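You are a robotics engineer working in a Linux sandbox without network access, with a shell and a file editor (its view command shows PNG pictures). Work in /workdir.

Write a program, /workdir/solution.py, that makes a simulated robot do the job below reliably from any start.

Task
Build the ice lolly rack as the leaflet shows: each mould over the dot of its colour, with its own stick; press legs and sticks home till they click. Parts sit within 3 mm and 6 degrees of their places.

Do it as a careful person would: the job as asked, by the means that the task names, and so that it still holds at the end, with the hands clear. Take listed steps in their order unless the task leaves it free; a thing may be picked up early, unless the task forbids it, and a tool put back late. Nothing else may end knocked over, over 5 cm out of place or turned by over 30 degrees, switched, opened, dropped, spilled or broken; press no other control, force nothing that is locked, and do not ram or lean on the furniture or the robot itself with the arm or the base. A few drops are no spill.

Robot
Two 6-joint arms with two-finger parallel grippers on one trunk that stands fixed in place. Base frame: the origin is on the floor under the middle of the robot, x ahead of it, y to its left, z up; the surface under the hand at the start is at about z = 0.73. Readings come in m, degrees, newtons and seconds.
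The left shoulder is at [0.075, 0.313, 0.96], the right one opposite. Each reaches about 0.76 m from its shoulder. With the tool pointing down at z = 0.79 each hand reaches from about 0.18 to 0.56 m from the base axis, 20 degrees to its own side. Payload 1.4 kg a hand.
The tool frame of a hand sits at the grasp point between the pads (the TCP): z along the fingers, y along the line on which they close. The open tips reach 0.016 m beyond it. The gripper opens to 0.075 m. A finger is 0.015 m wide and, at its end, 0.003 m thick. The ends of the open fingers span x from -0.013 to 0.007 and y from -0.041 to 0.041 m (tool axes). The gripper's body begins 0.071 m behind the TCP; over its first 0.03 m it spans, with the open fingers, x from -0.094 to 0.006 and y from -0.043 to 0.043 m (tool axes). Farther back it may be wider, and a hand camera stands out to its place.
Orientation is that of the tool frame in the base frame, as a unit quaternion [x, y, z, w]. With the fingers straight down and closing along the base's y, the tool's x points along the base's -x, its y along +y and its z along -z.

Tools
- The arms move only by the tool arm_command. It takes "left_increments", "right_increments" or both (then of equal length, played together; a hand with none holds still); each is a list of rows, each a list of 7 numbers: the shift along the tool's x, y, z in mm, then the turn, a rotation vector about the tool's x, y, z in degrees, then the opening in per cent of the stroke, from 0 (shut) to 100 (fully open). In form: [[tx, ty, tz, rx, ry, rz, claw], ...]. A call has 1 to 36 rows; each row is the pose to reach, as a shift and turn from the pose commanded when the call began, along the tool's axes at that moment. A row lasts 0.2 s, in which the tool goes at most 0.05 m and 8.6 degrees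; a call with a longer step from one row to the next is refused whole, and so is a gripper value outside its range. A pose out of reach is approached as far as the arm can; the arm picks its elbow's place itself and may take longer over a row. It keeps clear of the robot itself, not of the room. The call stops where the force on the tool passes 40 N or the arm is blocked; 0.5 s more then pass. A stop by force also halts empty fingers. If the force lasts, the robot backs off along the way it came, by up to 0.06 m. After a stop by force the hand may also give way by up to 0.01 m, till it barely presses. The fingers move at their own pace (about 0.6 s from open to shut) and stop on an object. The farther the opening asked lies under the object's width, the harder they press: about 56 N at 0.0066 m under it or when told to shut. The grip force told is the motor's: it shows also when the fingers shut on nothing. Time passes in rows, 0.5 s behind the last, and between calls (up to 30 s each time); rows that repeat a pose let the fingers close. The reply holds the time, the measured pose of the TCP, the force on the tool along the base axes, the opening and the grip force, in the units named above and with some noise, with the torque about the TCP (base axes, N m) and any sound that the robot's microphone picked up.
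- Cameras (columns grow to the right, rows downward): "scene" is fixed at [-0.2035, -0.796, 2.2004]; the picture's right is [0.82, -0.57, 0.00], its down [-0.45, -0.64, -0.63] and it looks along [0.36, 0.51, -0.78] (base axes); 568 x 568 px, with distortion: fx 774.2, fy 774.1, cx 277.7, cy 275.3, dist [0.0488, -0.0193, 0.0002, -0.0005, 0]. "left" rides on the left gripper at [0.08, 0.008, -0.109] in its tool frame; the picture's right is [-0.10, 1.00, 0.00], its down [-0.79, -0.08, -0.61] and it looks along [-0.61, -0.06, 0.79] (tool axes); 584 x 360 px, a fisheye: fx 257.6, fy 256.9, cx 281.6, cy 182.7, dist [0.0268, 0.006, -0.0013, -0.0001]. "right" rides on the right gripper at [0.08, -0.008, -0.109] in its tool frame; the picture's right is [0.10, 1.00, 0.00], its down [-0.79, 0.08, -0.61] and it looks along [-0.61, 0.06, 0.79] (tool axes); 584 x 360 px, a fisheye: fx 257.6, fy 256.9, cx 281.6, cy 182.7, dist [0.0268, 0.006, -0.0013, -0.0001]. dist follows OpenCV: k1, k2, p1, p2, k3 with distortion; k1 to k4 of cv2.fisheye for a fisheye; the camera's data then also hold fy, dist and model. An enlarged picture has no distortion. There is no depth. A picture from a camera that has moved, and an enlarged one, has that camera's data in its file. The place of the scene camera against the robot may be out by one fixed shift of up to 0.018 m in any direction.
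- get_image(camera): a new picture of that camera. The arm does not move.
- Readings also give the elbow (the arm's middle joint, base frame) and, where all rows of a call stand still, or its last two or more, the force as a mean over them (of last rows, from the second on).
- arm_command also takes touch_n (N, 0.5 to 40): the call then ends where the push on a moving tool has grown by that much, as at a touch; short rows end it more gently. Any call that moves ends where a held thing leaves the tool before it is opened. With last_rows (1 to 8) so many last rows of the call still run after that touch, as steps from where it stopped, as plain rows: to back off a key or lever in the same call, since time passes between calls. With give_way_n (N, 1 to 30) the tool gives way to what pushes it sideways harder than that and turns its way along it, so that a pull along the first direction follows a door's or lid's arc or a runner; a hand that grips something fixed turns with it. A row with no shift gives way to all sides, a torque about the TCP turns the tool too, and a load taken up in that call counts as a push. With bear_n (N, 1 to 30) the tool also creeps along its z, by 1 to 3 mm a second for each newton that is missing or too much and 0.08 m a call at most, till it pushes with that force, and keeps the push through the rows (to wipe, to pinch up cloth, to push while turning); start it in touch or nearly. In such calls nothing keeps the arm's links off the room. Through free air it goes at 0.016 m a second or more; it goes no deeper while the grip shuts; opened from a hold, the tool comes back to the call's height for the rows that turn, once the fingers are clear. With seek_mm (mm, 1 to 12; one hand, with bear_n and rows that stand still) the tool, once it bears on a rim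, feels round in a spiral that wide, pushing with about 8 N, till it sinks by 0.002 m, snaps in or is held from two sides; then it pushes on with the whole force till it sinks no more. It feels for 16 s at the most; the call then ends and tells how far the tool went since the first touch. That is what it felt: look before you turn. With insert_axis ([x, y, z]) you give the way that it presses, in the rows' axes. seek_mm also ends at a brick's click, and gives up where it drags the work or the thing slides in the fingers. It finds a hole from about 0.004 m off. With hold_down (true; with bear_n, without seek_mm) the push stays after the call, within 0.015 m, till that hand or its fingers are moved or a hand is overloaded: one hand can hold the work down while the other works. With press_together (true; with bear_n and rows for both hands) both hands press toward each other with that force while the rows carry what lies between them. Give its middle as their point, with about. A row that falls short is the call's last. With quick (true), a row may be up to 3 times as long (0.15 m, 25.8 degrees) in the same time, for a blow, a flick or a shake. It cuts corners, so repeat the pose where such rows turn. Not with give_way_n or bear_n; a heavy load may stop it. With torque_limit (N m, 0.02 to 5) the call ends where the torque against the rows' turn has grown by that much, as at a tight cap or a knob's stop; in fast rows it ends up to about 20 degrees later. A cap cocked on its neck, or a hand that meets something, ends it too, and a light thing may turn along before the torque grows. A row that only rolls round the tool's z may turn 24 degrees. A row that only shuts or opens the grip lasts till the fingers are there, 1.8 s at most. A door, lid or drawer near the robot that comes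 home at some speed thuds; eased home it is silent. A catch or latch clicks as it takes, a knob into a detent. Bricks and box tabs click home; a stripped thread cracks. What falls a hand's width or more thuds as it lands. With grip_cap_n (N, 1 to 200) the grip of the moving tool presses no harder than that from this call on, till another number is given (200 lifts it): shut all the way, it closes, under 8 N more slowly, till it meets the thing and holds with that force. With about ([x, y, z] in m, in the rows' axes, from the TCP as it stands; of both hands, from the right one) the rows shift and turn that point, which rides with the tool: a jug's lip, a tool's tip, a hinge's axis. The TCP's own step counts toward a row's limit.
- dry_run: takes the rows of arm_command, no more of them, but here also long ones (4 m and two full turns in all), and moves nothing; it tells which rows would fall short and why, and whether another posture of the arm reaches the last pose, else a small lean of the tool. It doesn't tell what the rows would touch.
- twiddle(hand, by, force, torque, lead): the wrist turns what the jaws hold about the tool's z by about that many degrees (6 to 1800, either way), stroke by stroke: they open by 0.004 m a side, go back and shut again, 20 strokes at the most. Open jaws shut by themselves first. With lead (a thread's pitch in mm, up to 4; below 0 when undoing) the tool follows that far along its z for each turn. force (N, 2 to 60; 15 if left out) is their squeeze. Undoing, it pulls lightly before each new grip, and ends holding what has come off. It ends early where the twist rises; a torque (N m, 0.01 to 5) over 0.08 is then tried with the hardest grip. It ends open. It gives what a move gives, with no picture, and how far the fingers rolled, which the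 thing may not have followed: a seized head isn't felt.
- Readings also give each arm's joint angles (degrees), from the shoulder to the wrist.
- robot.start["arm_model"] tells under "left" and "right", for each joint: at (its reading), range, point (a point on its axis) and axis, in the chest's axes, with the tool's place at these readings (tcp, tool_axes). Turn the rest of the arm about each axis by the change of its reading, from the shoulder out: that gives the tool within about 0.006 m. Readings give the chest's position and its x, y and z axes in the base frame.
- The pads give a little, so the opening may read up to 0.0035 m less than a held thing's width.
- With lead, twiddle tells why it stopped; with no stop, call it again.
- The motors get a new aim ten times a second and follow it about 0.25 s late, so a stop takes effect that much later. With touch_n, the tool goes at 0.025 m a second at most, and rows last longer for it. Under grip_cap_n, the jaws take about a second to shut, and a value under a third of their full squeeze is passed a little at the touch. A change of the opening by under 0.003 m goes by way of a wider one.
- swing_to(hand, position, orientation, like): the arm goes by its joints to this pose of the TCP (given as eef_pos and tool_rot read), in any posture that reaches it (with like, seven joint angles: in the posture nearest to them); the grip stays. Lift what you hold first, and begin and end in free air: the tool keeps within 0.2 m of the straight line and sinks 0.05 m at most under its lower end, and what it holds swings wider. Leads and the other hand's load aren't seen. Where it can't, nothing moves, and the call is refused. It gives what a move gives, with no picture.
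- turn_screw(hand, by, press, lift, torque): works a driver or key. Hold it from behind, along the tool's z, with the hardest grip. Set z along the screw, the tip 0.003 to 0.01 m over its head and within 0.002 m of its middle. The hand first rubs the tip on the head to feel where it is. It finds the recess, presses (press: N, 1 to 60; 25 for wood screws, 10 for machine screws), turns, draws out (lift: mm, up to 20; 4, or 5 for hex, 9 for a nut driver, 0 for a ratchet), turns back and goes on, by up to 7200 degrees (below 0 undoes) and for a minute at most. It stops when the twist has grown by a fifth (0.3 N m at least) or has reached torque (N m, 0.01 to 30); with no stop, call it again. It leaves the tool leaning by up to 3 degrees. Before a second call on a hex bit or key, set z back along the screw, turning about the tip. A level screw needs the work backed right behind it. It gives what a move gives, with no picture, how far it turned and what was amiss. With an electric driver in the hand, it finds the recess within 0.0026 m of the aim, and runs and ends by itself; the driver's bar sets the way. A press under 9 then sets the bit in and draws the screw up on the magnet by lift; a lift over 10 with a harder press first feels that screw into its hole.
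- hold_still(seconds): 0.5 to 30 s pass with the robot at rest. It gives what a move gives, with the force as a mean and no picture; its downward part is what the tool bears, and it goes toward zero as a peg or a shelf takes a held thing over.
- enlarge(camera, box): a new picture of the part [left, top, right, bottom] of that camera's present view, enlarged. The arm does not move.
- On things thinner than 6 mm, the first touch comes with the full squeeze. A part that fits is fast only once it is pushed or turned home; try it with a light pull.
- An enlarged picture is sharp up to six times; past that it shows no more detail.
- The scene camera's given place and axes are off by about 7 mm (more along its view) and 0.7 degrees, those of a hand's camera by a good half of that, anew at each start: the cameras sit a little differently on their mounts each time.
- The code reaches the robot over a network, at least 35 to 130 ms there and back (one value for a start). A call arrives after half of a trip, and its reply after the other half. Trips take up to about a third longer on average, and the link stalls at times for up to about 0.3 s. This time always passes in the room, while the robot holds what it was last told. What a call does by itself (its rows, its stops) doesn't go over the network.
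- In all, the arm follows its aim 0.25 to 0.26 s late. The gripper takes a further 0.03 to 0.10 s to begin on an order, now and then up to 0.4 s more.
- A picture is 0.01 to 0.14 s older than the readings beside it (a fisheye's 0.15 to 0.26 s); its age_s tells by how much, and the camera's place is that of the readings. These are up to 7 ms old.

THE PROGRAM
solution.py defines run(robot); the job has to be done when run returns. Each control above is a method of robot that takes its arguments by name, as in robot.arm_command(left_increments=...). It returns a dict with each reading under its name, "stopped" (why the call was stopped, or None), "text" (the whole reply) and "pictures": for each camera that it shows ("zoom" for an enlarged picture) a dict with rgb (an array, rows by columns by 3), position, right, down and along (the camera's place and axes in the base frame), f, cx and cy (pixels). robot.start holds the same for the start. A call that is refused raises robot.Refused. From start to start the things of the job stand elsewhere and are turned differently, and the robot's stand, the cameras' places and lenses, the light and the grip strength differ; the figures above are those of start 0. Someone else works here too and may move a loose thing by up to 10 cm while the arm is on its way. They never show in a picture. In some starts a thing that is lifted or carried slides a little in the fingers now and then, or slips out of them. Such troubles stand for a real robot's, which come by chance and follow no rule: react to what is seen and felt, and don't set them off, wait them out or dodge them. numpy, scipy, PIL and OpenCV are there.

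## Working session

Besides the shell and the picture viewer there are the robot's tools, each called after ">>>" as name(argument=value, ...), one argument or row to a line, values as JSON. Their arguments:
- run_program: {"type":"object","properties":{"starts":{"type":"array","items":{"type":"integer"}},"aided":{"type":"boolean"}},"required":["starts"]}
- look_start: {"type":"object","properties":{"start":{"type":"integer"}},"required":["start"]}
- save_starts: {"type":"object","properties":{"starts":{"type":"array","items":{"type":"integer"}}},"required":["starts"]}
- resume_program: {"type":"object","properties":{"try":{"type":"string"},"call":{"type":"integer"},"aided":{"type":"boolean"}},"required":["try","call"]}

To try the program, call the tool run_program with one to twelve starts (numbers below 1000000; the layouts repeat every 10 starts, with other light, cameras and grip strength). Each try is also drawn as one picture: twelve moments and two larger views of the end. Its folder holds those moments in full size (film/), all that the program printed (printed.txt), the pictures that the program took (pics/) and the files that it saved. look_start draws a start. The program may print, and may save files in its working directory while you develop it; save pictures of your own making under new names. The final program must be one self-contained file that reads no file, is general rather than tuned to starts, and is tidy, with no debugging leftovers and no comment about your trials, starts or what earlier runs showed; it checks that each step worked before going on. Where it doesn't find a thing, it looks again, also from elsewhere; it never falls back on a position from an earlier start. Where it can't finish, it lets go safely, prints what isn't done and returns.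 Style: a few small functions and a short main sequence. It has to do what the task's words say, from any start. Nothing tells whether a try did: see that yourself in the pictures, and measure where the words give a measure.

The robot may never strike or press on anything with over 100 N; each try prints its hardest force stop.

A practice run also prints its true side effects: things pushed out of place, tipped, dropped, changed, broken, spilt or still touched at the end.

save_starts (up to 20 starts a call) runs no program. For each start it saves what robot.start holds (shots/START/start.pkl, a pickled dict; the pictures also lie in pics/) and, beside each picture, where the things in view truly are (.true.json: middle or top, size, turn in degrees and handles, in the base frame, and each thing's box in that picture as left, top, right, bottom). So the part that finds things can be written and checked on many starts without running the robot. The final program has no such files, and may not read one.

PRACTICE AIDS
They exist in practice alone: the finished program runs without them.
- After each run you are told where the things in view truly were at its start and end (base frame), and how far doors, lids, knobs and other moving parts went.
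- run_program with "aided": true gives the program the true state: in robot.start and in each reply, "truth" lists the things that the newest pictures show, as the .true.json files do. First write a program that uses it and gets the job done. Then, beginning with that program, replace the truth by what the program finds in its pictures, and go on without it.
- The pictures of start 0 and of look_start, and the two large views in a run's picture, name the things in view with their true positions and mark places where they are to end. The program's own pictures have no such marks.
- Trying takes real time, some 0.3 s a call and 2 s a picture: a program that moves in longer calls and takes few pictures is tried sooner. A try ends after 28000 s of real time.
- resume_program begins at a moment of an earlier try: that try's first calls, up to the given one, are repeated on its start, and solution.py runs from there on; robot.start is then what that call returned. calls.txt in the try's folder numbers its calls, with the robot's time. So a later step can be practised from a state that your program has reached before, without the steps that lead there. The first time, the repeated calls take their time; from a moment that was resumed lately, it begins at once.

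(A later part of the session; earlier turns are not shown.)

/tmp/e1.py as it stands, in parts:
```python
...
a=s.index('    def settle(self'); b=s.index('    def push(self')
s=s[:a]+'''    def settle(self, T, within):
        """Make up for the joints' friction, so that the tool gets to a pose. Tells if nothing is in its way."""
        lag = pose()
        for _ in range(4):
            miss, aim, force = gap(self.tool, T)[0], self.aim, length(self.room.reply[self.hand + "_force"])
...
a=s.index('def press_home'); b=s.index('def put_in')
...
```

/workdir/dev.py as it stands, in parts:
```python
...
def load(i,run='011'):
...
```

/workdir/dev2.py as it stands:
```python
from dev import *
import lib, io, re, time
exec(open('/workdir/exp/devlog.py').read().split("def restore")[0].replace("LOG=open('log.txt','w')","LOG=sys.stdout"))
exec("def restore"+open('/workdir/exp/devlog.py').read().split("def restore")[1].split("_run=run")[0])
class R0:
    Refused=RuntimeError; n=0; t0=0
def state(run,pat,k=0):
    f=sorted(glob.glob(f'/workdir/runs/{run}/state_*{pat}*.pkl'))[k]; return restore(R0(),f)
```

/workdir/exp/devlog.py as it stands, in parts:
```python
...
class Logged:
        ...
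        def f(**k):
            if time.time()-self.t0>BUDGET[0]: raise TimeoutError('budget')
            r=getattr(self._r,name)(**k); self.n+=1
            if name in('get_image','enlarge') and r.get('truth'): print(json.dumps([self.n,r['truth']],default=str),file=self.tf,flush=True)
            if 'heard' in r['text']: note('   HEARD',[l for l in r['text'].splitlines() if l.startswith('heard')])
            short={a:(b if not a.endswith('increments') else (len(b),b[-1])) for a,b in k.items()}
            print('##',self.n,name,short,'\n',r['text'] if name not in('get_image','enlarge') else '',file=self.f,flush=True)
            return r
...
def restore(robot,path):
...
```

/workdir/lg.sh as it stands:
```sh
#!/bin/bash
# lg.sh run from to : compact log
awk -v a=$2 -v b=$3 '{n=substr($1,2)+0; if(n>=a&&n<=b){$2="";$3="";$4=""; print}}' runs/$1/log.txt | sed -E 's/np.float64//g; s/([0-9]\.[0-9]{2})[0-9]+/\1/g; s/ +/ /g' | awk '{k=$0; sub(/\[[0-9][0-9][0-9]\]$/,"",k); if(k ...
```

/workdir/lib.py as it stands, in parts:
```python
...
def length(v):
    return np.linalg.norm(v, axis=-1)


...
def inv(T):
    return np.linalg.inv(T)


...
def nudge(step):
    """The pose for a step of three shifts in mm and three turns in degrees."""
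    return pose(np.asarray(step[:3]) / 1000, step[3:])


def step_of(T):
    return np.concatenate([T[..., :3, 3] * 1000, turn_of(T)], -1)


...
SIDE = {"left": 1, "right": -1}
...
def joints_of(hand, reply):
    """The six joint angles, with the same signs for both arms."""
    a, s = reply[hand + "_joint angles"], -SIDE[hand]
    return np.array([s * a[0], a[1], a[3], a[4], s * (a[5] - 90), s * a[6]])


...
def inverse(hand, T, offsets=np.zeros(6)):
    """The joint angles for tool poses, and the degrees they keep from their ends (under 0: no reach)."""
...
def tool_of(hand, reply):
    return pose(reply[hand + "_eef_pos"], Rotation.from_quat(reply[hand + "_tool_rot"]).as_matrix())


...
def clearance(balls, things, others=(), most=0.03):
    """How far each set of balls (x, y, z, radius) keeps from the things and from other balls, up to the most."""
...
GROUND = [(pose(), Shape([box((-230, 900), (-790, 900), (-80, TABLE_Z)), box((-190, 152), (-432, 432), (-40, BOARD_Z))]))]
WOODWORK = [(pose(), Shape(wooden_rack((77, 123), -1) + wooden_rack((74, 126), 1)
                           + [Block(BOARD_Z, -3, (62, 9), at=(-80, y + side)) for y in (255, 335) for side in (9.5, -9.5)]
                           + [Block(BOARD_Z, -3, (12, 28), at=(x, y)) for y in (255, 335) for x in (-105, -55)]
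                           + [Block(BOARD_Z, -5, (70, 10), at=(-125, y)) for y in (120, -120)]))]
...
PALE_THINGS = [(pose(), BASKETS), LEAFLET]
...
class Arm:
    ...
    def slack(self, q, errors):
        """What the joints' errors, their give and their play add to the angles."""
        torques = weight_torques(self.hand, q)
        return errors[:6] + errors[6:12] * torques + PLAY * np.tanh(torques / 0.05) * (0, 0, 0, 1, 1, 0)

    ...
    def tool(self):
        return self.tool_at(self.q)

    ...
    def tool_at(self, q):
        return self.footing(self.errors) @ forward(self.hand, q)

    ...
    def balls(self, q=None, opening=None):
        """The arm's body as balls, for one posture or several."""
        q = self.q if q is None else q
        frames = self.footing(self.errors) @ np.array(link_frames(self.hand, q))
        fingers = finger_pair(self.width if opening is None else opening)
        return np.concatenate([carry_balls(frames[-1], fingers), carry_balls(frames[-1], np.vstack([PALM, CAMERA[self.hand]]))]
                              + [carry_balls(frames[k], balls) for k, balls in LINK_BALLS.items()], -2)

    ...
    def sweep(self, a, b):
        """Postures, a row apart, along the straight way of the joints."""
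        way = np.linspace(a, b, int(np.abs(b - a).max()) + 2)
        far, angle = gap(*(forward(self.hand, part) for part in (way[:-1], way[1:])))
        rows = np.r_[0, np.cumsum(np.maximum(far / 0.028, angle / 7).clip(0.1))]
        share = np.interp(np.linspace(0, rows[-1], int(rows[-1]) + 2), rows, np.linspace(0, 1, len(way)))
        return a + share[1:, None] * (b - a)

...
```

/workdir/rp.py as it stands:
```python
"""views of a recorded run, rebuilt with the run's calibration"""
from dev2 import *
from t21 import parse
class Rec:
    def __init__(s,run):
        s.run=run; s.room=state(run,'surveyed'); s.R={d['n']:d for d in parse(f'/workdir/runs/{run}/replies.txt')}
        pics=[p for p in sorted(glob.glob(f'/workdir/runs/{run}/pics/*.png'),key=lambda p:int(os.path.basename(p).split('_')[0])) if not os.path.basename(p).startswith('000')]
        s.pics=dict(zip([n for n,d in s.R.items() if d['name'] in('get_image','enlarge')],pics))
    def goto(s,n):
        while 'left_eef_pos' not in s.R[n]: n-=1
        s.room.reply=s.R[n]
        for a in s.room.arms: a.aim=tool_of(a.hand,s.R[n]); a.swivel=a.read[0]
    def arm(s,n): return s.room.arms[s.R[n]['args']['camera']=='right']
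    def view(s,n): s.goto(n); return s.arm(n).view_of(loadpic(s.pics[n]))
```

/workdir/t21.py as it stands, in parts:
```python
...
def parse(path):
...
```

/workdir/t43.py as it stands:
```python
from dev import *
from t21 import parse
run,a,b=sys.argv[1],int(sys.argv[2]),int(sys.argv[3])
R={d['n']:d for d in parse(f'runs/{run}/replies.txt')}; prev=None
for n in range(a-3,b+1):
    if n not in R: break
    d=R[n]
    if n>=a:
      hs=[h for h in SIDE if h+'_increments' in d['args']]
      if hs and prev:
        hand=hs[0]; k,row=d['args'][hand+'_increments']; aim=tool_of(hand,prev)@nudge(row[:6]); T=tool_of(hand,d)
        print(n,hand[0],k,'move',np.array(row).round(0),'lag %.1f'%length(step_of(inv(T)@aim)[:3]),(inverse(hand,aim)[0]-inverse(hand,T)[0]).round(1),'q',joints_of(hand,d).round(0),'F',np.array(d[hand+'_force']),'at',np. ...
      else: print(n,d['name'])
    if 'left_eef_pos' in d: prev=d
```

```bash
cd /workdir; cat > t56.py <<'E'
from rp import *
r=Rec('024_start74')
import glob
room=state('024_start74','held_red_stick')
room=restore(R0(),sorted(f for f in glob.glob('/workdir/runs/024_start74/state_*') if int(f.split('_')[-3 if False else 2][:4] if False else os.path.basename(f)[6:10])<803)[-1])
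r.room=room
for n in (803,806,807,808):
    r.goto(n); a=room.arms[1]; b=a.balls(a.q)
    print(n,a.tool[:3,3]*1e3,a.tool[:3,2])
    for name,th in [('ground',GROUND),('wood',WOODWORK),('pale',PALE_THINGS)]+[(p.name,[(p.pose,p.shape)]) for p in room.parts if p.pose is not None]:
        c=clearance(b[:,None],th,most=.05); k=c.argmin()
        if c[k]<.045: print('  ',name,round(c[k]*1e3,1),k,len(b),b[k]*1e3)
E
OMP_NUM_THREADS=1 python3 t56.py; grep -A16 '^## 806' runs/024_start74/replies.txt; ls runs/024_start74/film; grep -n "^806\|^807" runs/024_start74/calls.txt | cut -c1-200
```

```text
803 [  18.21 -278.83   47.53] [-0.01 -0.57 -0.82]
   wood 30.4 41 150 [  55.59 -274.25   81.84    8.7 ]
   leg 39.7 138 150 [ -55.47 -170.13  119.77   18.  ]
   plate 34.1 138 150 [ -55.47 -170.13  119.77   18.  ]
   red stick 35.1 56 150 [  17.98 -290.85   38.36    1.68]
806 [  84.16 -386.7    61.43] [ 0.26  0.48 -0.84]
   wood -2.9 53 150 [  83.77 -383.18   46.12    1.68]
807 [  68.76 -380.34   43.44] [ 0.21  0.52 -0.83]
   ground 43.7 53 150 [  67.32 -376.11   28.36    1.68]
   wood -5.8 75 150 [  79.31 -384.71   44.56    3.46]
   purple stick 39.2 53 150 [  67.32 -376.11   28.36    1.68]
808 [  34.61 -388.36  111.83] [ 0.36  0.74 -0.57]
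## 806 arm_command {'right_increments': (13, [-77.118, -60.7, 49.962, -64.759, 11.7, -38.745, 4.0])} 
 t: 1317.9
left_eef_pos: [0.1723, 0.4597, 1.0743]
left_tool_rot: [-0.457, 0.871, 0.073, 0.163]
left_force: [0.4, -0.9, -0.6]
left_torque: [0.0, -0.02, 0.01]
left_opening: 0.0036
left_grip_force: 0.1
left_joint angles: [-56.0, -21.2, 0.0, 99.5, 81.2, 88.5, -0.4]
left_elbow: [0.0172, 0.235, 1.2056]
right_eef_pos: [0.5898, -0.4038, 0.8263]
right_tool_rot: [-0.104, 0.951, 0.206, 0.205]
right_force: [-26.4, 9.9, 0.0]
right_torque: [-0.41, -1.16, -0.07]
right_opening: 0.0034
right_grip_force: 0.1
right_joint angles: [-18.5, 71.8, 0.0, 29.0, 66.3, 58.5, -27.3]
00_0s.png
01_53s.png
02_113s.png
03_177s.png
04_314s.png
05_490s.png
06_747s.png
07_924s.png
08_1144s.png
09_1420s.png
10_1843s.png
11_2231s.png
806:806 1317.9 s arm_command
807:807 1318.5 s arm_command
```

```bash
cd /workdir; cat >> t56.py <<'E'
r.goto(804); a=room.arms[1]; q0=a.q
aim=tool_of('right',r.R[804])@nudge(r.R[806]['args']['right_increments'][1][:6])
qa=inverse('right',aim)[0]; q1=qa+a.slack(qa,a.errors); print(q0,q1)
way=np.vstack([q0,a.sweep(q0,q1)])
for q in way:
    b=a.balls(q); c=clearance(b[:,None],WOODWORK,most=.08); k=c.argmin()
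    print(q.round(0),(a.tool_at(q)[:3,3]*1e3).round(0),round(c[k]*1e3,1),k,(b[k]*1e3).round(0))
E
OMP_NUM_THREADS=1 python3 t56.py | tail -16; sed -n '/^## 806/,/^## 808/p' runs/024_start74/replies.txt | grep -v "^left_\|^chest" | cut -c1-260
```

```text
808 [  34.61 -388.36  111.83] [ 0.36  0.74 -0.57]
[10.49 59.99 57.17 71.41 34.12 51.25] [-18.63  73.32  27.63  85.22 -31.89 -26.93]
[10. 60. 57. 71. 34. 51.] [  18. -279.   48.] 30.4 41 [  56. -274.   82.    9.]
[ 8. 61. 55. 72. 29. 45.] [  17. -284.   45.] 26.7 41 [  57. -281.   78.    9.]
[ 6. 62. 53. 74. 24. 39.] [  17. -290.   44.] 23.6 41 [  58. -288.   74.    9.]
[ 4. 63. 50. 75. 19. 33.] [  17. -296.   44.] 21.2 41 [  59. -295.   72.    9.]
[ 2. 64. 48. 76. 14. 27.] [  17. -302.   44.] 19.5 41 [  60. -302.   71.    9.]
[-1. 65. 46. 77.  9. 21.] [  18. -309.   45.] 18.4 41 [  62. -309.   71.    9.]
[-3. 66. 44. 78.  4. 15.] [  20. -316.   46.] 17.9 41 [  63. -316.   72.    9.]
[-5. 67. 41. 79. -2.  9.] [  22. -323.   47.] 18.2 41 [  65. -323.   74.    9.]
[-8. 68. 39. 80. -7.  3.] [  24. -330.   50.] 20.3 94 [  63. -352.   75.    9.]
[-10.  69.  37.  81. -12.  -3.] [  27. -338.   52.] 19.7 94 [  66. -360.   76.    9.]
[-12.  70.  34.  82. -17.  -9.] [  30. -347.   55.] 22.0 90 [  60. -364.   72.    7.]
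[-14.  71.  32.  83. -22. -15.] [  33. -356.   58.] 22.3 90 [  63. -373.   75.    7.]
[-16.  72.  30.  84. -27. -21.] [  37. -365.   62.] 23.7 86 [  61. -377.   73.    5.]
[-19.  73.  28.  85. -32. -27.] [  41. -374.   66.] 24.6 71 [  52. -375.   62.    3.]
## 806 arm_command {'right_increments': (13, [-77.118, -60.7, 49.962, -64.759, 11.7, -38.745, 4.0])} 
 t: 1317.9
right_eef_pos: [0.5898, -0.4038, 0.8263]
right_tool_rot: [-0.104, 0.951, 0.206, 0.205]
right_force: [-26.4, 9.9, 0.0]
right_torque: [-0.41, -1.16, -0.07]
right_opening: 0.0034
right_grip_force: 0.1
right_joint angles: [-18.5, 71.8, 0.0, 29.0, 66.3, 58.5, -27.3]
right_elbow: [0.3176, -0.3885, 1.0415]
right joints allow a turn about the tool's z of: [10.0, -90.0]
stops so far: 1, the hardest at 40 N
stopped in row 13 (right hand): the force on the tool passed its limit at 40 N (the readings are from after the stop); the commanded pose is now the measured one
## 807 arm_command {'right_increments': (5, [46.003, 43.351, -26.504, -0.938, 15.849, -21.024, 4.0])} 
 t: 1318.5
right_eef_pos: [0.5733, -0.3974, 0.8059]
right_tool_rot: [-0.088, 0.953, 0.233, 0.173]
right_force: [-23.6, 7.8, -3.4]
right_torque: [-0.25, -0.87, -0.03]
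right_opening: 0.0035
right_grip_force: 0.0
right_joint angles: [-18.8, 72.4, 0.0, 32.7, 66.6, 57.2, -27.0]
right_elbow: [0.3185, -0.3885, 1.042]
right joints allow a turn about the tool's z of: [20.0, -90.0]
stops so far: 2, the hardest at 40 N
stopped in row 1 (right hand): the force on the tool passed its limit at 40 N (the readings are from after the stop); the commanded pose is now the measured one
## 808 arm_command {'right_increments': (7, [25.462, 34.399, -66.805, -19.561, -6.424, 33.831, 4.0])} 
```

```bash
cd /workdir; cat > t57.py <<'E'
from dev import *
from t21 import parse
rows=[]
for run in sorted(glob.glob('runs/02[1-4]_*')):
    if not os.path.exists(run+'/replies.txt'): continue
    prev=None
    for d in parse(run+'/replies.txt'):
        hs=[h for h in SIDE if h+'_increments' in d['args']]
        if hs and prev and 'left_eef_pos' in d:
            hand=hs[0]; k,row=d['args'][hand+'_increments']; aim=tool_of(hand,prev)@nudge(row[:6]); T=tool_of(hand,d)
            q=joints_of(hand,d); lag=length(step_of(inv(T)@aim)[:3]); F=length(np.array(d[hand+'_force']))
            if k>=6: rows.append((q[2],lag,F))
            if q[2]<42 and (lag>12 or F>12): print(run,d['n'],hand,k,'lag %.0f F %.0f'%(lag,F),q.round(0),(inverse(hand,aim)[0]-inverse(hand,T)[0]).round(1))
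        if 'left_eef_pos' in d: prev=d
rows=np.array(rows)
for a,b in ((0,28),(28,32),(32,36),(36,42),(42,50),(50,70),(70,170)):
    m=(rows[:,0]>=a)&(rows[:,0]<b)
    if m.any(): print(a,b,m.sum(),'lag',np.percentile(rows[m,1],[50,90,100]).round(1),'F',np.percentile(rows[m,2],[50,90,100]).round(1))
E
OMP_NUM_THREADS=1 python3 t57.py; ls runs/024_start74/pics | sed -n '125,175p' | tr '\n' ' '
```

```text
runs/021_start30 674 right 18 lag 2 F 12 [ 26.  54.  40.  74. -20. -79.] [ 0.3  0.1  0.3 -0.3  0.6 -0. ]
runs/021_start31 137 right 9 lag 4 F 15 [-40.  65.  35.  50. -17. 108.] [ 0.1 -1.4  2.3 -1.  -0.5 -0. ]
runs/021_start31 490 left 15 lag 8 F 12 [-36.  51.  40.  64. -17. -32.] [-0.4 -0.8  3.  -1.6 -0.3 -0.4]
runs/021_start31 804 left 15 lag 19 F 3 [ 3. 85. 21. 34. 13. 31.] [-0.2 -2.1  7.4 -3.9 -0.1 -0.4]
runs/021_start31 937 right 18 lag 6 F 12 [13. 65. 33. 56. 10. 59.] [ 0.2 -1.8  4.1 -2.   0.2 -0.3]
runs/021_start31 1049 right 15 lag 2 F 13 [ 46.  61.  35.  67.   4. -96.] [ 0.2  1.  -1.9  1.   0.2  0.3]
runs/021_start31 1208 left 18 lag 58 F 2 [ -7.  60.  18.  88. -11.  -7.] [ 9.9  6.1 -5.7  7.2 12.6  0.7]
runs/021_start32 485 right 9 lag 15 F 1 [ 53.  79.  31.  -6. -20. -16.] [-0.1 -1.5  1.2 -1.5 -0.1  0.1]
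runs/021_start34 52 left 7 lag 2 F 13 [   2.   59.   40.   60.   12. -102.] [ 0.1 -0.6  1.2 -0.5 -0.  -0. ]
runs/021_start34 79 right 6 lag 20 F 14 [ 20.  53.  35.  75. -14.  75.] [ 0.   0.5 -0.4  5.1 -0.1 -0.3]
runs/021_start37 64 left 7 lag 4 F 13 [  26.   57.   39.   77.   19. -108.] [-0.1  0.1  0.7 -0.5 -0.   0.2]
runs/021_start37 1068 right 2 lag 2 F 14 [74. 68. 40. 29. 10. 13.] [-0.   0.1  0.1 -0.   0.  -0. ]
runs/021_start38 461 right 12 lag 1 F 14 [56. 82. 31. -5. -8. -1.] [-0.   0.7 -1.5  1.2 -0.2 -0. ]
runs/021_start38 462 right 2 lag 2 F 13 [56. 84. 28. -3. -8. -1.] [-0.2 -0.7  1.7 -1.1 -0.2 -0.1]
runs/021_start38 578 right 18 lag 2 F 15 [ 35.  58.  39.  -2. -22. -11.] [ 0.1  0.1 -0.7  0.6  0.2 -0.1]
runs/021_start38 682 left 18 lag 2 F 13 [-49.  62.  36.  50.  -3. 108.] [-0.1  0.1  0.1 -0.5 -0.1 -0.1]
runs/021_start38 690 left 5 lag 40 F 6 [-53.  66.  42.  40.  -3. 113.] [-0.   2.3  0.3  3.5  0.8 -0.5]
runs/021_start38 691 left 5 lag 42 F 8 [-53.  66.  42.  40.  -3. 113.] [ 0.1  2.3  0.3  3.9  1.2 -0.5]
runs/021_start38 692 left 5 lag 52 F 2 [-53.  66.  40.  40.  -4. 113.] [ 0.1  3.2 -0.8  6.1  1.5 -0.9]
runs/021_start38 720 left 18 lag 4 F 13 [-29.  58.  40.  38.  48.  55.] [ 0.1 -0.5  0.3 -0.2 -0.1 -0.3]
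runs/021_start38 788 right 2 lag 5 F 16 [ 44.  80.  34.  -2. -30. -18.] [-0.  -0.3 -0.1 -0.2  0.1  0.2]
runs/021_start38 789 right 2 lag 1 F 12 [ 44.  80.  34.  -2. -30. -18.] [-0.  -0.1  0.3 -0.1 -0.   0.1]
runs/021_start38 982 left 8 lag 4 F 14 [ 24.  79.  30.  19.  33. -71.] [ 0.  -1.4  2.3 -1.5 -0.1 -0.2]
runs/021_start38 1020 left 2 lag 1 F 13 [  5.  82.  40.  -3. -10.  19.] [ 0.  -0.2  0.4 -0.4  0.1  0.2]
runs/021_start38 1022 left 3 lag 13 F 1 [  5.  82.  40.  -5. -10.  20.] [-0.2 -0.1  1.5 -0.   0.6  0.1]
runs/021_start38 1045 right 4 lag 4 F 15 [ 26.  71.  32.  38. -20. -30.] [-0.1  1.1 -1.6  0.9  0.2  0.2]
runs/021_start38 1278 left 2 lag 2 F 14 [-31.  56.  40.  53.  44.  49.] [-0.  -0.4  0.6 -0.7  0.1 -0.4]
runs/021_start38 1311 left 2 lag 2 F 13 [-31.  56.  37.  56.  44.  48.] [-0.1  0.7 -1.   0.6 -0.1  0.5]
runs/022_start42 252 right 6 lag 1 F 12 [ 55.  72.  35.  48. -16. -31.] [-0.1 -0.3  0.8 -0.8  0.   0.1]
runs/022_start42 565 right 9 lag 5 F 14 [-6. 71. 36. 55. 17. 68.] [-0.1  0.  -0.8  0.2 -0.2 -0.1]
runs/022_start44 50 left 5 lag 2 F 14 [ -10.   60.   38.   56.   21. -102.] [-0.1 -1.3  1.9 -0.9 -0.8 -0.3]
runs/022_start44 68 left 5 lag 4 F 13 [  27.   62.   40.   60.   29. -102.] [-0.3 -0.1  0.3 -0.5  0.2 -0.2]
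runs/022_start44 358 right 2 lag 5 F 13 [ 57.  77.  38.  -6. -25. -15.] [-0.1 -0.4  1.3 -0.5 -0.1 -0. ]
runs/022_start44 409 right 2 lag 2 F 14 [ 58.  77.  38.  -6. -20. -11.] [ 0.  -0.1  0.7 -0.7 -0.   0.1]
runs/022_start44 413 right 6 lag 15 F 2 [ 58.  74.  39.  -2. -20. -11.] [-0.1 -0.2 -1.6  0.3 -0.2 -0. ]
runs/022_start44 414 right 9 lag 22 F 3 [ 57.  77.  38.  -4. -21. -11.] [ 0.1  0.6  2.9 -2.5  0.5 -0.2]
runs/022_start44 455 left 6 lag 18 F 2 [-34.  76.  36.  33.  52.  47.] [ 0.1 -1.4  0.2 -1.4  1.  -0.3]
runs/022_start44 628 right 6 lag 13 F 14 [  4.  66.  38.  73. -42. 106.] [ 0.  -0.7  1.2  3.3 -0.   0.1]
runs/023_start51 139 right 7 lag 3 F 14 [ -18.   62.   40.   50.   17. -110.] [ 0.2  1.9 -3.3  1.8  0.6  0.4]
runs/023_start51 142 right 5 lag 5 F 14 [ -18.   58.   41.   71.   25. -102.] [-0.1 -1.3  1.3 -0.3 -0.2  0. ]
runs/023_start51 653 left 7 lag 16 F 5 [ 6. 77. 27. 32. 19. 44.] [ 0.2 -1.4  5.3 -2.7  0.6 -0.4]
runs/023_start51 654 left 3 lag 14 F 8 [ 7. 70. 37. 38. 16. 44.] [-0.   0.8 -3.8  1.7 -0.5  0.2]
runs/023_start51 657 left 18 lag 12 F 1 [ -2.  72.  27.  51. -27. -73.] [-0.2  1.1 -0.5  1.   0.3  0. ]
runs/023_start51 661 left 6 lag 12 F 8 [ -2.  72.  26.  52. -27. -72.] [-0.3 -0.2  2.2 -0.2 -0.4 -0.5]
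runs/023_start51 675 left 9 lag 13 F 10 [ 8. 87. 26. 27. 28. 17.] [-0.2 -2.1  2.3 -1.8 -0.4 -0. ]
runs/023_start51 676 left 3 lag 13 F 11 [ 8. 84. 28. 24. 27. 17.] [ 0.   0.7  0.5  0.5 -0.2 -0.1]
runs/023_start51 1245 right 18 lag 9 F 12 [-19.  63.  39.  37. -17. -35.] [-0.2  1.3 -4.1  2.5 -0.2 -0.1]
runs/023_start51 1259 right 13 lag 22 F 5 [-13.  77.  40.  21.  18.   9.] [-1.5  0.4 -0.5 -1.4  1.8 -0.7]
runs/023_start51 1260 right 5 lag 26 F 1 [-13.  77.  40.  22.  18.   9.] [ 1.2 -1.9  0.3 -0.1 -1.2  0.5]
runs/023_start51 1261 right 6 lag 22 F 1 [-13.  76.  35.  31.  18.  10.] [ 0.1 -2.7  2.4 -3.1 -0.3 -0.1]
runs/023_start51 1272 right 11 lag 2 F 13 [26. 63. 42. 51. -0. 24.] [ 0.1  1.1 -1.9  1.3  0.2  0.2]
runs/023_start51 1292 right 13 lag 19 F 5 [-14.  77.  40.  21.  18.   8.] [-1.2  0.5 -0.8 -0.8  1.5 -0.5]
runs/023_start51 1293 right 5 lag 25 F 8 [-14.  76.  40.  21.  17.   8.] [ 1.1 -1.7  0.2 -0.5 -0.9  0.5]
runs/023_start51 1294 right 7 lag 20 F 2 [-13.  74.  38.  28.  17.   8.] [ 0.  -1.9  1.1 -2.1 -0.1  0. ]
runs/023_start51 1295 right 3 lag 5 F 15 [-14.  72.  38.  26.  18.   9.] [-0.1  0.4 -0.  -0.  -0.2 -0.2]
runs/023_start51 1308 right 9 lag 2 F 13 [26. 69. 31. 55.  1. 24.] [ 0.1  0.1 -0.  -0.4  0.   0.1]
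runs/023_start51 1399 right 7 lag 15 F 1 [-16.  73.  40.  23.  10.  -3.] [ 0.1 -1.5  0.9 -1.3 -0.2 -0.1]
runs/023_start51 1765 right 5 lag 5 F 12 [ -7.  59.  33.  69.  -8. 105.] [ 0.   0.9 -2.8  1.7  0.3 -0.3]
runs/023_start52 67 left 9 lag 12 F 13 [-13.  62.  30.  78. -22. 102.] [ 0.1  1.3 -0.3  0.2  0.2 -0.1]
runs/023_start52 444 left 10 lag 3 F 12 [ -4.  68.  29.  55.   9. -30.] [ 0.1 -1.8  4.2 -2.6 -0.3 -0.1]
runs/023_start52 500 left 5 lag 1 F 14 [-19.  58.  42.  54.  32.  76.] [ 0.1  0.2 -0.7  0.6  0.3  0.2]
runs/023_start54 79 right 16 lag 27 F 10 [31. 52. 31. 75. -4. 23.] [ 0.3 -0.7  0.5  6.1  0.4 -0.5]
runs/023_start54 85 right 18 lag 13 F 5 [  9.  51.  41.  76. -32.  42.] [-0.3  0.2  1.2  2.5 -0.2 -0.1]
runs/023_start54 122 right 7 lag 21 F 15 [ 45.  62.  30.  78.  21. -94.] [-0.1  1.1  0.4  3.6 -0.1 -0.4]
runs/023_start54 127 right 6 lag 3 F 14 [ 23.  60.  35.  66.  25. -99.] [ 0.   1.7 -2.8  1.4  0.3  0.1]
runs/023_start54 977 right 6 lag 3 F 13 [-16.  67.  41.  42. -32. -88.] [-0.1  0.1  0.3 -0.1 -0.1  0.2]
runs/023_start55 874 right 9 lag 31 F 9 [-4. 66. 39. 46. -7. -5.] [ 0.  -2.3 -1.  -0.2 -0.9  0.2]
runs/023_start55 931 right 5 lag 2 F 12 [ 19.  67.  39.  45. -25.  48.] [ 0.1 -0.8  1.6 -1.4 -0.4  0.2]
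runs/023_start58 25 left 9 lag 2 F 12 [-58.  57.  35.  77. -29.   6.] [ 0.  -0.3  0.2 -0.1  0.1  0.3]
runs/023_start58 116 right 6 lag 3 F 12 [ -4.  61.  42.  58. -34. 110.] [-0.1  0.1 -0.6  0.3 -0.2 -0.4]
runs/023_start58 137 right 9 lag 3 F 12 [-41.  61.  40.  47. -20. 108.] [-0.3  0.1  0.7 -0.6 -1.  -0.2]
runs/023_start58 691 left 2 lag 2 F 14 [  4.  87.  30.   3. -10.  17.] [-0.  -0.3  0.5 -0.5 -0.2  0.1]
runs/023_start58 695 left 6 lag 14 F 3 [  4.  82.  35.   4. -10.  17.] [-0.1 -1.5  0.9 -0.5 -0.1  0. ]
runs/023_start58 760 right 18 lag 2 F 14 [ 25.  69.  34.  32. -19. -22.] [ 0.1 -0.1  0.2  0.1 -0.3  0.1]
runs/023_start58 762 right 10 lag 2 F 14 [ 26.  73.  41.  21. -21. -27.] [ 0.1 -0.7  1.6 -1.1 -0.2  0.1]
runs/023_start61 120 right 6 lag 3 F 12 [ -7.  61.  35.  66.  -8. 104.] [ 0.2  0.1 -0.9  0.8  0.4  0.2]
runs/023_start68 66 left 5 lag 4 F 13 [  19.   62.   32.   69.   23. -106.] [-0.3 -0.7  1.3 -0.7  0.2 -0.1]
runs/024_start70 67 left 6 lag 5 F 13 [  28.   55.   39.   70.   12. -110.] [ 0.4 -0.6  1.1 -0.5 -0.3  0. ]
runs/024_start71 116 right 5 lag 2 F 12 [  2.  63.  31.  65. -20.  90.] [ 0.   1.3 -2.9  1.6  0.  -0.3]
runs/024_start71 772 right 4 lag 3 F 14 [26. 68. 40. 46. -1. 22.] [-0.1  0.7 -2.   1.4  0.2  0. ]
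runs/024_start71 773 right 6 lag 2 F 13 [26. 68. 32. 54. -0. 22.] [ 0.2  0.5 -0.7  0.2  0.1  0. ]
runs/024_start71 1064 right 2 lag 5 F 12 [-29.  81.  37.   8.   5.   7.] [ 0.1  1.2 -1.8  1.5  0.3  0.2]
runs/024_start71 1171 right 6 lag 3 F 12 [-24.  80.  40.   4.  16.  -6.] [-0.2  0.  -0.1 -0.1  0.1 -0.1]
runs/024_start71 1174 right 2 lag 4 F 13 [-24.  80.  41.   4.  16.  -6.] [ 0.1 -0.2 -0.3  0.2 -0.   0.1]
runs/024_start71 1178 right 5 lag 3 F 16 [-24.  76.  41.   8.  16.  -6.] [ 0.  -0.5  0.3 -0.1  0.1  0.1]
runs/024_start71 1285 right 15 lag 3 F 14 [-16.  64.  35.  46.  -4. -10.] [ 0.2  1.4 -2.8  1.4  0.1  0.4]
runs/024_start71 1316 right 4 lag 16 F 14 [-12.  75.  42.  25.   8.  -7.] [0.2 0.7 0.3 1.7 0.3 0.3]
runs/024_start71 1318 right 5 lag 16 F 1 [-14.  79.  33.  29.   4.  -9.] [ 0.5 -1.8  1.5 -1.3 -1.2  0.2]
runs/024_start71 1352 right 3 lag 8 F 16 [ -1.  85.  34.  19.  40. -38.] [-0.3 -0.2 -1.2  0.8 -0.2 -0.1]
runs/024_start71 1371 right 4 lag 12 F 12 [  1.  86.  28.  17.  41. -47.] [-0.1  0.6 -2.  -1.1  1.7 -1.1]
runs/024_start71 1376 right 5 lag 20 F 2 [  1.  84.  30.  20.  40. -47.] [ 0.1 -0.9 -1.2 -0.3  1.1 -0.5]
runs/024_start72 65 left 6 lag 1 F 13 [ -9.  56.  38.  71. -16.  79.] [-0.  -0.3  0.3 -0.3  0.2 -0.5]
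runs/024_start72 116 right 5 lag 1 F 12 [  1.  58.  40.  66. -24.  98.] [-0.1  0.6 -1.   0.5 -0.3 -0.1]
runs/024_start72 574 left 8 lag 3 F 15 [-35.  62.  37.  56. -30. -68.] [ 0.1  1.  -1.7  1.2 -0.4 -0.3]
runs/024_start72 577 left 12 lag 2 F 14 [-27.  62.  41.  54. -14.  -0.] [-0.  -1.1  1.9 -1.   0.2  0.1]
runs/024_start72 630 left 18 lag 3 F 13 [-46.  46.  40.  60. -29. -52.] [-0.2 -0.6  1.8 -1.2 -0.3 -0. ]
runs/024_start72 976 right 18 lag 2 F 14 [-10.  66.  36.  56. -37. -80.] [-0.2 -0.4  0.5 -0.2 -0.4 -0.1]
runs/024_start73 590 left 7 lag 3 F 13 [-28.  60.  40.  56. -17. -16.] [ 0.1  0.7 -0.8  0.1 -0.2  0.3]
runs/024_start74 47 left 5 lag 2 F 13 [ -11.   61.   40.   53.   20. -103.] [ 0.1  0.6 -1.1  0.5 -0.2  0. ]
runs/024_start74 65 left 5 lag 2 F 13 [  26.   62.   40.   60.   29. -102.] [-0.1 -0.4  0.6 -0.6  0.1 -0. ]
runs/024_start74 806 right 13 lag 47 F 28 [-18.  72.  29.  66. -32. -27.] [-0.1  0.5 -0.5 11.9  0.3 -0.2]
runs/024_start74 807 right 5 lag 62 F 25 [-19.  72.  33.  67. -33. -27.] [  5.2 -13.7  15.    5.9  11.  -22.6]
runs/024_start75 701 left 18 lag 7 F 12 [-34.  47.  37.  55.  21.  38.] [ 0.2 -1.1  3.2 -1.5  0.8 -0.1]
runs/024_start76 637 left 3 lag 2 F 12 [-18.  69.  32.  74.  53. -82.] [ 0.1  0.2 -0.2  0.3 -0.1  0.2]
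runs/024_start78 749 left 2 lag 3 F 14 [ 5. 86. 31.  5. -8. 18.] [ 0.1  0.1 -0.7  0.6 -0.3  0. ]
runs/024_start78 752 left 3 lag 6 F 15 [ 5. 84. 33.  5. -8. 17.] [-0.2 -0.4  0.  -0.1 -0.3 -0.1]
0 28 23 lag [ 6.  15.1 57.6] F [ 3.8 10.  10.3]
28 32 57 lag [ 3.  10.7 46.8] F [ 4.5 12.3 28.2]
32 36 96 lag [ 2.8  6.5 21.9] F [ 3.7 12.4 14.9]
36 42 202 lag [ 3.1  8.  31.2] F [ 4.3 12.4 14.8]
42 50 443 lag [  3.    6.5 293. ] F [ 3.4 10.8 15.9]
50 70 2701 lag [ 3.   7.  82.5] F [ 2.7  8.1 14.1]
70 170 9783 lag [  2.6   5.5 326. ] F [ 1.8  5.  31.2]
1224_zoom.json 1224_zoom.png 1226_zoom.json 1226_zoom.png 122_zoom.json 122_zoom.png 1231_zoom.json 1231_zoom.png 1234_zoom.json 1234_zoom.png 1239_zoom.json 1239_zoom.png 1251_zoom.json 1251_zoom.png 1254_zoom.json 1254_zoom.png 1269_zoom.json 1269_zoom.png 1273_zoom.json 1273_zoom.png 127_zoom.json 127_zoom.png 1283_zoom.json 1283_zoom.png 1286_zoom.json 1286_zoom.png 130_zoom.json 130_zoom.png 1311_zoom.json 1311_zoom.png 1313_zoom.json 1313_zoom.png 1320_zoom.json 1320_zoom.png 1323_zoom.json 1323_zoom.png 1327_zoom.json 1327_zoom.png 1338_zoom.json 1338_zoom.png 1341_zoom.json 1341_zoom.png 1344_zoom.json 1344_zoom.png 135_right.json 135_right.png 1360_zoom.json 1360_zoom.png 1363_zoom.json 1363_zoom.png 138_right.json 
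```

```bash
cd /workdir; cat > t58.py <<'E'
from dev2 import *
from t21 import parse
for run in sorted(glob.glob('runs/02[1-4]_*')):
    if not os.path.exists(run+'/replies.txt'): continue
    try: room=state(run[5:],'surveyed')
    except Exception as e: continue
    prev=None; out=[]; mx={'left':0,'right':0}
    for d in parse(run+'/replies.txt'):
        hs=[h for h in SIDE if h+'_increments' in d['args']]
        if hs and prev and 'left_eef_pos' in d:
            hand=hs[0]; k,row=d['args'][hand+'_increments']; aim=tool_of(hand,prev)@nudge(row[:6]); T=tool_of(hand,d)
            q=joints_of(hand,d); dq=inverse(hand,aim)[0]-inverse(hand,T)[0]; mx[hand]=max(mx[hand],q[3])
            if q[3]+dq[3]>72 and dq[3]>2.4 and abs(dq[2])<1.5 and k>4: out.append((d['n'],hand[0],q.round(0),dq.round(1),np.array(d[hand+'_force'])))
        if 'left_eef_pos' in d: prev=d
    print(run[5:],'off4',[round(a.errors[3],1) for a in room.arms],'max q4',list(mx.values()))
    for o in out[:8]: print('    ',*o)
E
OMP_NUM_THREADS=1 python3 t58.py | cut -c1-150
```

```text
021_start30 off4 [np.float64(-0.7), np.float64(3.4)] max q4 [np.float64(82.1), np.float64(85.1)]
021_start31 off4 [np.float64(-3.1), np.float64(-1.6)] max q4 [np.float64(87.7), np.float64(82.3)]
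021_start32 off4 [np.float64(3.1), np.float64(0.6)] max q4 [np.float64(81.9), np.float64(81.5)]
021_start33 off4 [np.float64(-0.6), np.float64(-2.3)] max q4 [np.float64(85.5), np.float64(83.6)]
021_start35 off4 [np.float64(1.3), np.float64(-1.2)] max q4 [np.float64(81.4), np.float64(86.4)]
021_start36 off4 [np.float64(-1.7), np.float64(-0.3)] max q4 [np.float64(82.4), np.float64(83.7)]
021_start37 off4 [np.float64(2.7), np.float64(-0.1)] max q4 [np.float64(82.0), np.float64(82.1)]
021_start38 off4 [np.float64(-2.1), np.float64(0.4)] max q4 [np.float64(84.7), np.float64(82.1)]
022_start40 off4 [np.float64(-0.1), np.float64(3.6)] max q4 [np.float64(80.8), np.float64(80.9)]
022_start42 off4 [np.float64(2.5), np.float64(0.2)] max q4 [np.float64(82.5), np.float64(81.7)]
022_start43 off4 [np.float64(-0.2), np.float64(-2.6)] max q4 [np.float64(82.4), np.float64(83.0)]
022_start44 off4 [np.float64(-1.5), np.float64(6.1)] max q4 [np.float64(81.3), np.float64(78.7)]
     628 r [  4.  66.  38.  73. -42. 106.] [ 0.  -0.7  1.2  3.3 -0.   0.1] [-13.4   0.5  -2.1]
022_start46 off4 [np.float64(-1.7), np.float64(-0.6)] max q4 [np.float64(83.2), np.float64(81.4)]
022_start47 off4 [np.float64(2.7), np.float64(-0.1)] max q4 [np.float64(81.1), np.float64(81.3)]
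023_start50 off4 [np.float64(-0.7), np.float64(3.3)] max q4 [np.float64(81.3), np.float64(81.9)]
023_start51 off4 [np.float64(-3.2), np.float64(-1.8)] max q4 [np.float64(84.3), np.float64(81.7)]
023_start52 off4 [np.float64(3.1), np.float64(0.4)] max q4 [np.float64(82.0), np.float64(81.9)]
023_start53 off4 [np.float64(0.5), np.float64(-2.7)] max q4 [np.float64(87.2), np.float64(82.8)]
023_start54 off4 [np.float64(-1.6), np.float64(6.4)] max q4 [np.float64(81.9), np.float64(81.3)]
     79 r [31. 52. 31. 75. -4. 23.] [ 0.3 -0.7  0.5  6.1  0.4 -0.5] [-7.1 -3.7 -5.2]
     85 r [  9.  51.  41.  76. -32.  42.] [-0.3  0.2  1.2  2.5 -0.2 -0.1] [-4.8  0.  -2.1]
     122 r [ 45.  62.  30.  78.  21. -94.] [-0.1  1.1  0.4  3.6 -0.1 -0.4] [ -9.3 -11.1  -4.2]
     938 r [ 13.  38.  69.  81. -18.  50.] [-0.1 -0.2  0.3  3.3 -0.2 -0.3] [-2.4 -0.8 -1.7]
023_start55 off4 [np.float64(1.4), np.float64(-1.3)] max q4 [np.float64(80.5), np.float64(81.6)]
023_start57 off4 [np.float64(2.8), np.float64(-0.2)] max q4 [np.float64(83.6), np.float64(82.1)]
023_start58 off4 [np.float64(-2.0), np.float64(0.3)] max q4 [np.float64(87.7), np.float64(80.9)]
     1005 l [-15.  36.  65.  88.  48. -87.] [ 1.3  2.6 -0.3  5.1  3.9 -9.7] [5.3 0.9 2. ]
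023_start59 off4 [np.float64(2.5), np.float64(1.4)] max q4 [np.float64(86.5), np.float64(81.8)]
024_start70 off4 [np.float64(-0.6), np.float64(3.3)] max q4 [np.float64(81.2), np.float64(81.6)]
024_start71 off4 [np.float64(-3.7), np.float64(-1.6)] max q4 [np.float64(84.2), np.float64(82.8)]
024_start72 off4 [np.float64(2.3), np.float64(0.3)] max q4 [np.float64(82.7), np.float64(83.8)]
024_start73 off4 [np.float64(-0.2), np.float64(-2.9)] max q4 [np.float64(87.6), np.float64(83.1)]
024_start74 off4 [np.float64(-1.6), np.float64(7.0)] max q4 [np.float64(81.7), np.float64(80.6)]
     806 r [-18.  72.  29.  66. -32. -27.] [-0.1  0.5 -0.5 11.9  0.3 -0.2] [-26.4   9.9   0. ]
024_start75 off4 [np.float64(1.8), np.float64(-1.3)] max q4 [np.float64(86.8), np.float64(85.1)]
024_start76 off4 [np.float64(-1.6), np.float64(-0.4)] max q4 [np.float64(81.7), np.float64(85.6)]
024_start77 off4 [np.float64(2.6), np.float64(-0.3)] max q4 [np.float64(87.2), np.float64(83.9)]
024_start78 off4 [np.float64(-2.0), np.float64(0.5)] max q4 [np.float64(82.6), np.float64(86.4)]
024_start79 off4 [np.float64(2.1), np.float64(2.1)] max q4 [np.float64(82.6), np.float64(87.8)]
```

```bash
cd /workdir; python3 t43.py 023_start54 76 88; sed -n '/^## 79 /,/^## 83 /p' runs/023_start54/replies.txt | grep -v "^left_\|^chest" | cut -c1-220;  python3 t43.py 023_start54 120 125; python3 - <<'E'
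import pickle
s=pickle.load(open('/workdir/shots/4/start.pkl','rb'))
for j in s['arm_model']['right']['joints'] if 'joints' in s['arm_model']['right'] else [s['arm_model']['right']]: print(j)
E
```

```text
76 r 10 move [-32.  13.  31.   6.   4.  56. 100.] lag 3.8 [-0.2  0.7 -1.3  0.5 -0.1  0.4] q [ 19.  38.  65.  66. -16. 108.] F [-1.9 -0.5 -0.5] at [ 0.49 -0.06  0.95] 
77 hold_still
78 enlarge
79 r 16 move [ 42. -24. -12.  -0. -11. -98. 100.] lag 27.3 [ 0.3 -0.7  0.5  6.1  0.4 -0.5] q [31. 52. 31. 75. -4. 23.] F [-7.1 -3.7 -5.2] at [ 0.49 -0.01  0.98] 
80 r 17 move [-16. -42.  20.   0.  11.  98. 100.] lag 29.7 [ 0.2  1.1 -0.7 -7.1 -1.2  1.3] q [ 19.  39.  65.  67. -16. 108.] F [2.  0.3 1.2] at [ 0.49 -0.06  0.95] 
81 r 18 move [  42.  -67.   -9.    6.  -17. -117.  100.] lag 3.0 [ 0.2  0.6 -0.6  0.5 -0.2 -0.3] q [38. 40. 53. 73.  3. 10.] F [ 0.8  0.2 -0.7] at [ 0.42 -0.02  0.97] 
82 r 8 move [-18.  11. -24.   7.  -2. -48. 100.] lag 4.1 [ 0.2 -0.1 -0.7  0.5  0.2  0.1] q [ 45.  40.  48.  75.  11. -31.] F [ 0.  -2.4 -0.9] at [ 0.43 -0.01  0.99] 
83 hold_still
84 enlarge
85 r 18 move [ 89. -93.  40. -39.   6. 108. 100.] lag 13.0 [-0.3  0.2  1.2  2.5 -0.2 -0.1] q [  9.  51.  41.  76. -32.  42.] F [-4.8  0.  -2.1] at [ 0.52 -0.11  0.98] 
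86 hold_still
87 enlarge
88 r 18 move [  43.  -23.   31.   25.   -8. -111.  100.] lag 12.5 [ 0.2 -0.4  1.3 -4.3  1.5 -0.7] q [ 29.  24.  84.  49.  -6. -46.] F [ 3.7  2.4 -0.9] at [ 0.46 -0.1   0.95] 
## 79 arm_command {'right_increments': (16, [41.764, -24.422, -12.492, -0.03, -11.114, -97.811, 100.0])} 
 t: 118.4
right_eef_pos: [0.4885, -0.0097, 0.9765]
right_tool_rot: [-0.071, 0.978, 0.122, 0.154]
right_force: [-7.1, -3.7, -5.2]
right_torque: [0.38, -0.64, -0.01]
right_opening: 0.0746
right_grip_force: 0.0
right_joint angles: [30.7, 52.1, 0.0, 30.7, 74.9, 85.5, 23.3]
right_elbow: [0.257, -0.1818, 1.1219]
right joints allow a turn about the tool's z of: [90.0, -140.0]
## 80 arm_command {'right_increments': (17, [-16.137, -41.941, 20.155, 0.036, 11.244, 97.72, 100.0])} 
 t: 122.5
right_eef_pos: [0.491, -0.057, 0.9494]
right_tool_rot: [0.684, 0.711, 0.134, -0.09]
right_force: [2.0, 0.3, 1.2]
right_torque: [-0.02, 0.02, 0.03]
right_opening: 0.0746
right_grip_force: 0.0
right_joint angles: [19.4, 38.6, 0.0, 65.1, 66.8, 73.9, 108.5]
right_elbow: [0.2337, -0.2376, 1.1658]
right joints allow a turn about the tool's z of: [0.0, -80.0]
## 81 arm_command {'right_increments': (18, [42.238, -67.061, -9.2, 6.274, -17.45, -116.515, 100.0])} 
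 t: 126.7
right_eef_pos: [0.4227, -0.0229, 0.9692]
right_tool_rot: [-0.232, 0.963, 0.027, 0.131]
right_force: [0.8, 0.2, -0.7]
right_torque: [0.04, 0.04, 0.0]
right_opening: 0.0746
right_grip_force: 0.1
right_joint angles: [37.6, 39.7, 0.0, 52.7, 72.6, 93.3, 10.1]
right_elbow: [0.2084, -0.1889, 1.1617]
right joints allow a turn about the tool's z of: [110.0, -130.0]
## 82 arm_command {'right_increments': (8, [-17.865, 11.191, -23.953, 6.602, -1.885, -48.032, 100.0])} 
 t: 128.9
right_eef_pos: [0.4279, -0.0086, 0.993]
right_tool_rot: [-0.596, 0.784, -0.078, 0.156]
right_force: [0.0, -2.4, -0.9]
right_torque: [0.01, 0.03, 0.0]
right_opening: 0.0746
right_grip_force: 0.0
right_joint angles: [45.1, 40.5, 0.0, 48.0, 74.6, 101.2, -31.1]
right_elbow: [0.1942, -0.165, 1.1603]
right joints allow a turn about the tool's z of: [150.0, -80.0]
## 83 hold_still {'seconds': 0.5} 
120 hold_still
121 get_image
122 r 7 move [ 117. -101.   57.    0.    2.    1.    5.] lag 20.6 [-0.1  1.1  0.4  3.6 -0.1 -0.4] q [ 45.  62.  30.  78.  21. -94.] F [ -9.3 -11.1  -4.2] at [0.52 0.01 0.93] 
123 r 8 move [-113.  102.  -61.   -0.   -2.   -1.    5.] lag 15.4 [-0.  -0.4  0.9 -5.   1.1 -0.2] q [ 61.  33.  79.  68.  20. -78.] F [3.4 7.4 0.5] at [0.34 0.   0.93] 
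124 r 12 move [ 240. -130.   84.   20.   -1.   11.    5.] lag 3.2 [-0.2 -0.8  1.2 -0.4 -0.2 -0. ] q [  30.   52.   50.   49.   11. -104.] F [9.8 5.7 1.3] at [ 0.62 -0.06  0.93] 
125 hold_still
{'at': [30.79, 15.47, 0.0, 91.81, 72.34, 89.68, 30.82], 'range': [[-148.0, 173.0], [-88.0, 118.0], [0.0, 0.0], [2.0, 175.0], [-88.0, 88.0], [2.0, 178.0], [-118.0, 118.0]], 'point': [[0.06, -0.3, -0.0409], [0.0772, -0.2897, 0.0], [0.0772, -0.2897, 0.0], [0.1377, -0.2537, 0.2544], [0.3539, -0.1248, 0.239], [0.3883, -0.1043, 0.1652], [0.3545, -0.1243, 0.1297]], 'axis': [[0.0, 0.0, 1.0], [-0.512, 0.859, 0.0], [0.0, 0.0, 0.0], [-0.512, 0.859, 0.0], [-0.512, 0.859, 0.0], [-0.859, -0.512, -0.0066], [0.0028, 0.0081, -1.0]], 'slides': [False, False, False, False, False, False, False], 'tcp': [0.3108, -0.1232, -0.0015], 'tool_axes': [[-1.0, 0.0005, -0.0028], [0.0005, 1.0, 0.0081], [0.0028, 0.0081, -1.0]]}
```

```bash
cd /workdir; cat t54.py; OMP_NUM_THREADS=1 python3 t54.py; ./lg.sh 024_start79 120 215 170
```

```text
from dev2 import *
for run in sorted(glob.glob('runs/02[34]_*')):
    run=run[5:]
    try: room=state(run,'above_pan')
    except Exception: continue
    a=[a for a in room.arms if a.load][0]
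    G=inv(a.in_hand); b=carry_balls(G,finger_pair(a.width)); lo=b[:,2]-b[:,3]; n=len(FINGER)
    print(run,a.hand,'w',a.width,'lowest above base top: %.1f %.1f'%(lo[:n].min()*1e3-11,lo[n:].min()*1e3-11),'cost',held_costs(a).round(1), step_of(G).round(0))
023_start50 left w 0.0552 lowest above base top: 1.4 -2.8 cost [10.3 16.4] [ -1.   9.  26. 105. 101. -34.]
023_start51 right w 0.0553 lowest above base top: 3.5 4.2 cost [ 0.5 60.6] [  -0.   -8.   31. -114. -115.  -22.]
023_start52 right w 0.0553 lowest above base top: 2.2 1.8 cost [0.3 0.9] [   1.   -2.   29. -126.  124.    6.]
023_start53 right w 0.055 lowest above base top: -0.3 4.7 cost [ 0.8 67.4] [  -1.   -2.   30. -111.  106.   25.]
023_start54 right w 0.0558 lowest above base top: 4.5 4.0 cost [ 0.4 16.5] [  -1.  -21.   32. -117.  123.   15.]
023_start55 right w 0.0552 lowest above base top: 2.9 2.7 cost [ 0.4 16.4] [  -0.   -5.   31. -119.  119.   16.]
023_start57 right w 0.0553 lowest above base top: 2.9 -0.5 cost [ 0.7 13.5] [   0.    2.   29. -127.  126.    9.]
023_start58 right w 0.0552 lowest above base top: 2.6 9.0 cost [ 0.3 50. ] [  -1.   -3.   34. -117.  112.   13.]
023_start59 right w 0.0554 lowest above base top: 0.2 5.4 cost [ 0.6 12.1] [  -1.    7.   30.  124. -124.   16.]
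024_start70 left w 0.0551 lowest above base top: 11.5 7.0 cost [ 0.4 49.9] [ -1.  12.  36. 103.  98. -37.]
024_start71 right w 0.0556 lowest above base top: 7.8 4.9 cost [ 0.5 62.1] [  -0.   -6.   33. -117. -117.  -24.]
024_start72 right w 0.0554 lowest above base top: 0.0 3.5 cost [ 0.8 49.4] [   1.   -6.   29. -113. -110.  -23.]
024_start73 right w 0.0559 lowest above base top: -2.8 1.7 cost [10.2 66. ] [  -1.  -10.   27. -113.  107.   24.]
024_start74 right w 0.0556 lowest above base top: 2.7 4.2 cost [ 0.3 49.8] [   0.  -20.   31. -115.  121.   15.]
024_start75 right w 0.0554 lowest above base top: 0.6 -0.3 cost [ 1.  15.9] [   0.   -3.   28. -121.  117.   18.]
024_start76 right w 0.0552 lowest above base top: 2.4 2.8 cost [ 0.3 14. ] [   1.   -0.   30.  124. -127.    4.]
024_start77 right w 0.0555 lowest above base top: 1.6 -0.6 cost [ 0.8 13.7] [  -0.   -1.   28.  125. -128.   -2.]
024_start78 right w 0.0561 lowest above base top: 12.2 1.0 cost [ 0.8 65.4] [  -2.    1.   33. -114. -123.  -34.]
024_start79 right w 0.0551 lowest above base top: -4.1 0.7 cost [11.4 14.4] [  -1.   -6.   26.  125. -125.   14.]
#145 [('base', 1.0), ('pan', 0.72), ('leg', 0.65), ('leg', 0.83), ('plate', 0.99), ('red mould', 0.83), ('orange mould', 0.85), ('yellow mould', 0.88), ('green mould', 0.
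#145 ===== pan 0
#151 inspect 0.90 [-0. 0.02 -0.09 0.59 -0.49 -0.53] [001]
#151 try right 1.58 [ 1. 1. 8.17 20.79 170.51 10.24 -0.96]
#155 pre-grasp 0.97 [ 0.14 -1.19 -1.58 -1.87 -1.06 0.06] [002]
#158 gripped [ 0.76 0.38 -0.04 -0.16 -0.03 0.08] 0.05 0.05
#160 own right 0.21 pass None
#164 watch 0.97 5.22 [ 0.33 0.17 -2.51 -0.47 0.54 0.13] 0.05 [003]
#168 watch 0.90 1.15 [ 0.82 -1.15 -4.24 -4.5 1.02 -0.76] 0.05 [004]
#168 onto 0.93 [-0.38 0.24 0.18 0.03 -0.01 -0.07] [-0.55 0.22 0.14 -0.68] [005]
#168 in hand [-0.49 -1.08 -4.81 -4.57 1.1 -0.75]
#173 over [-2.9 -3.5 16.5] h18.6 [-1.1 5. 0. ] [-0.3, -0.3, -0.3] m0
#174 low [-2.6 -3.3 11. ] h13.0 [-1. 4.9 -0.1] [-0.5, -1.0, -0.5] m0
#175 feel [-3.5 -3.5] [-2.3 -3.7 9.9] h11.9 [-1. 4.7 -0. ] [-1.1, -0.6, -0.2] m0
#176 feel [-3.5 -3.5] [-2.5 -3.6 9.9] h12.0 [-1. 4.7 -0.1] [-0.8, -1.1, 0.7] m0
#177 feel [0. 0.] [1. 2.7 8.1] h8.8 [-0.3 4.8 -0.1] [-2.2, -2.7, -0.3] m0
#178 feel [0. 0.] [-1.9 -1.1 4.7] h7.0 [-1.1 5.4 0.1] [0.2, -0.1, 0.1] m0
#179 feel [0. 0.] [1.1 2.1 3.2] h4.2 [-0.5 4.9 0.1] [-0.5, 0.1, 0.4] m0
#180 upright [1.6 2.5 1.3] h1.5 [0.1 0.6 0.3] [1.2, 2.2, -0.2] m0
#181 relaxed [1.8 2.2 1.3] h1.4 [0.1 0.5 0.2] [0.3, -0.2, -0.2] m0
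#189 onto 0.16 [11.54 2.57 0.92 -0. -0. 0.2 ] [ 0.01 0.06 -0.15 0.4 ] [007]
#189 sits pan 0.63 [-2.47 -0.17 15.25 -0.58 3.33 -0.3 ] inf [009]
#201 onto 0.02 [-2.66 4.04 -0.25 0. 0. 0.39] [-0.26 -0.23 -0.11 -0.27 -0.29 0.34] [011]
#201 sits pan 0.27 [-5.37 4.62 11.73 -1.06 1.22 2.33] inf [014]
#211 find rack 0.56 [017]
```

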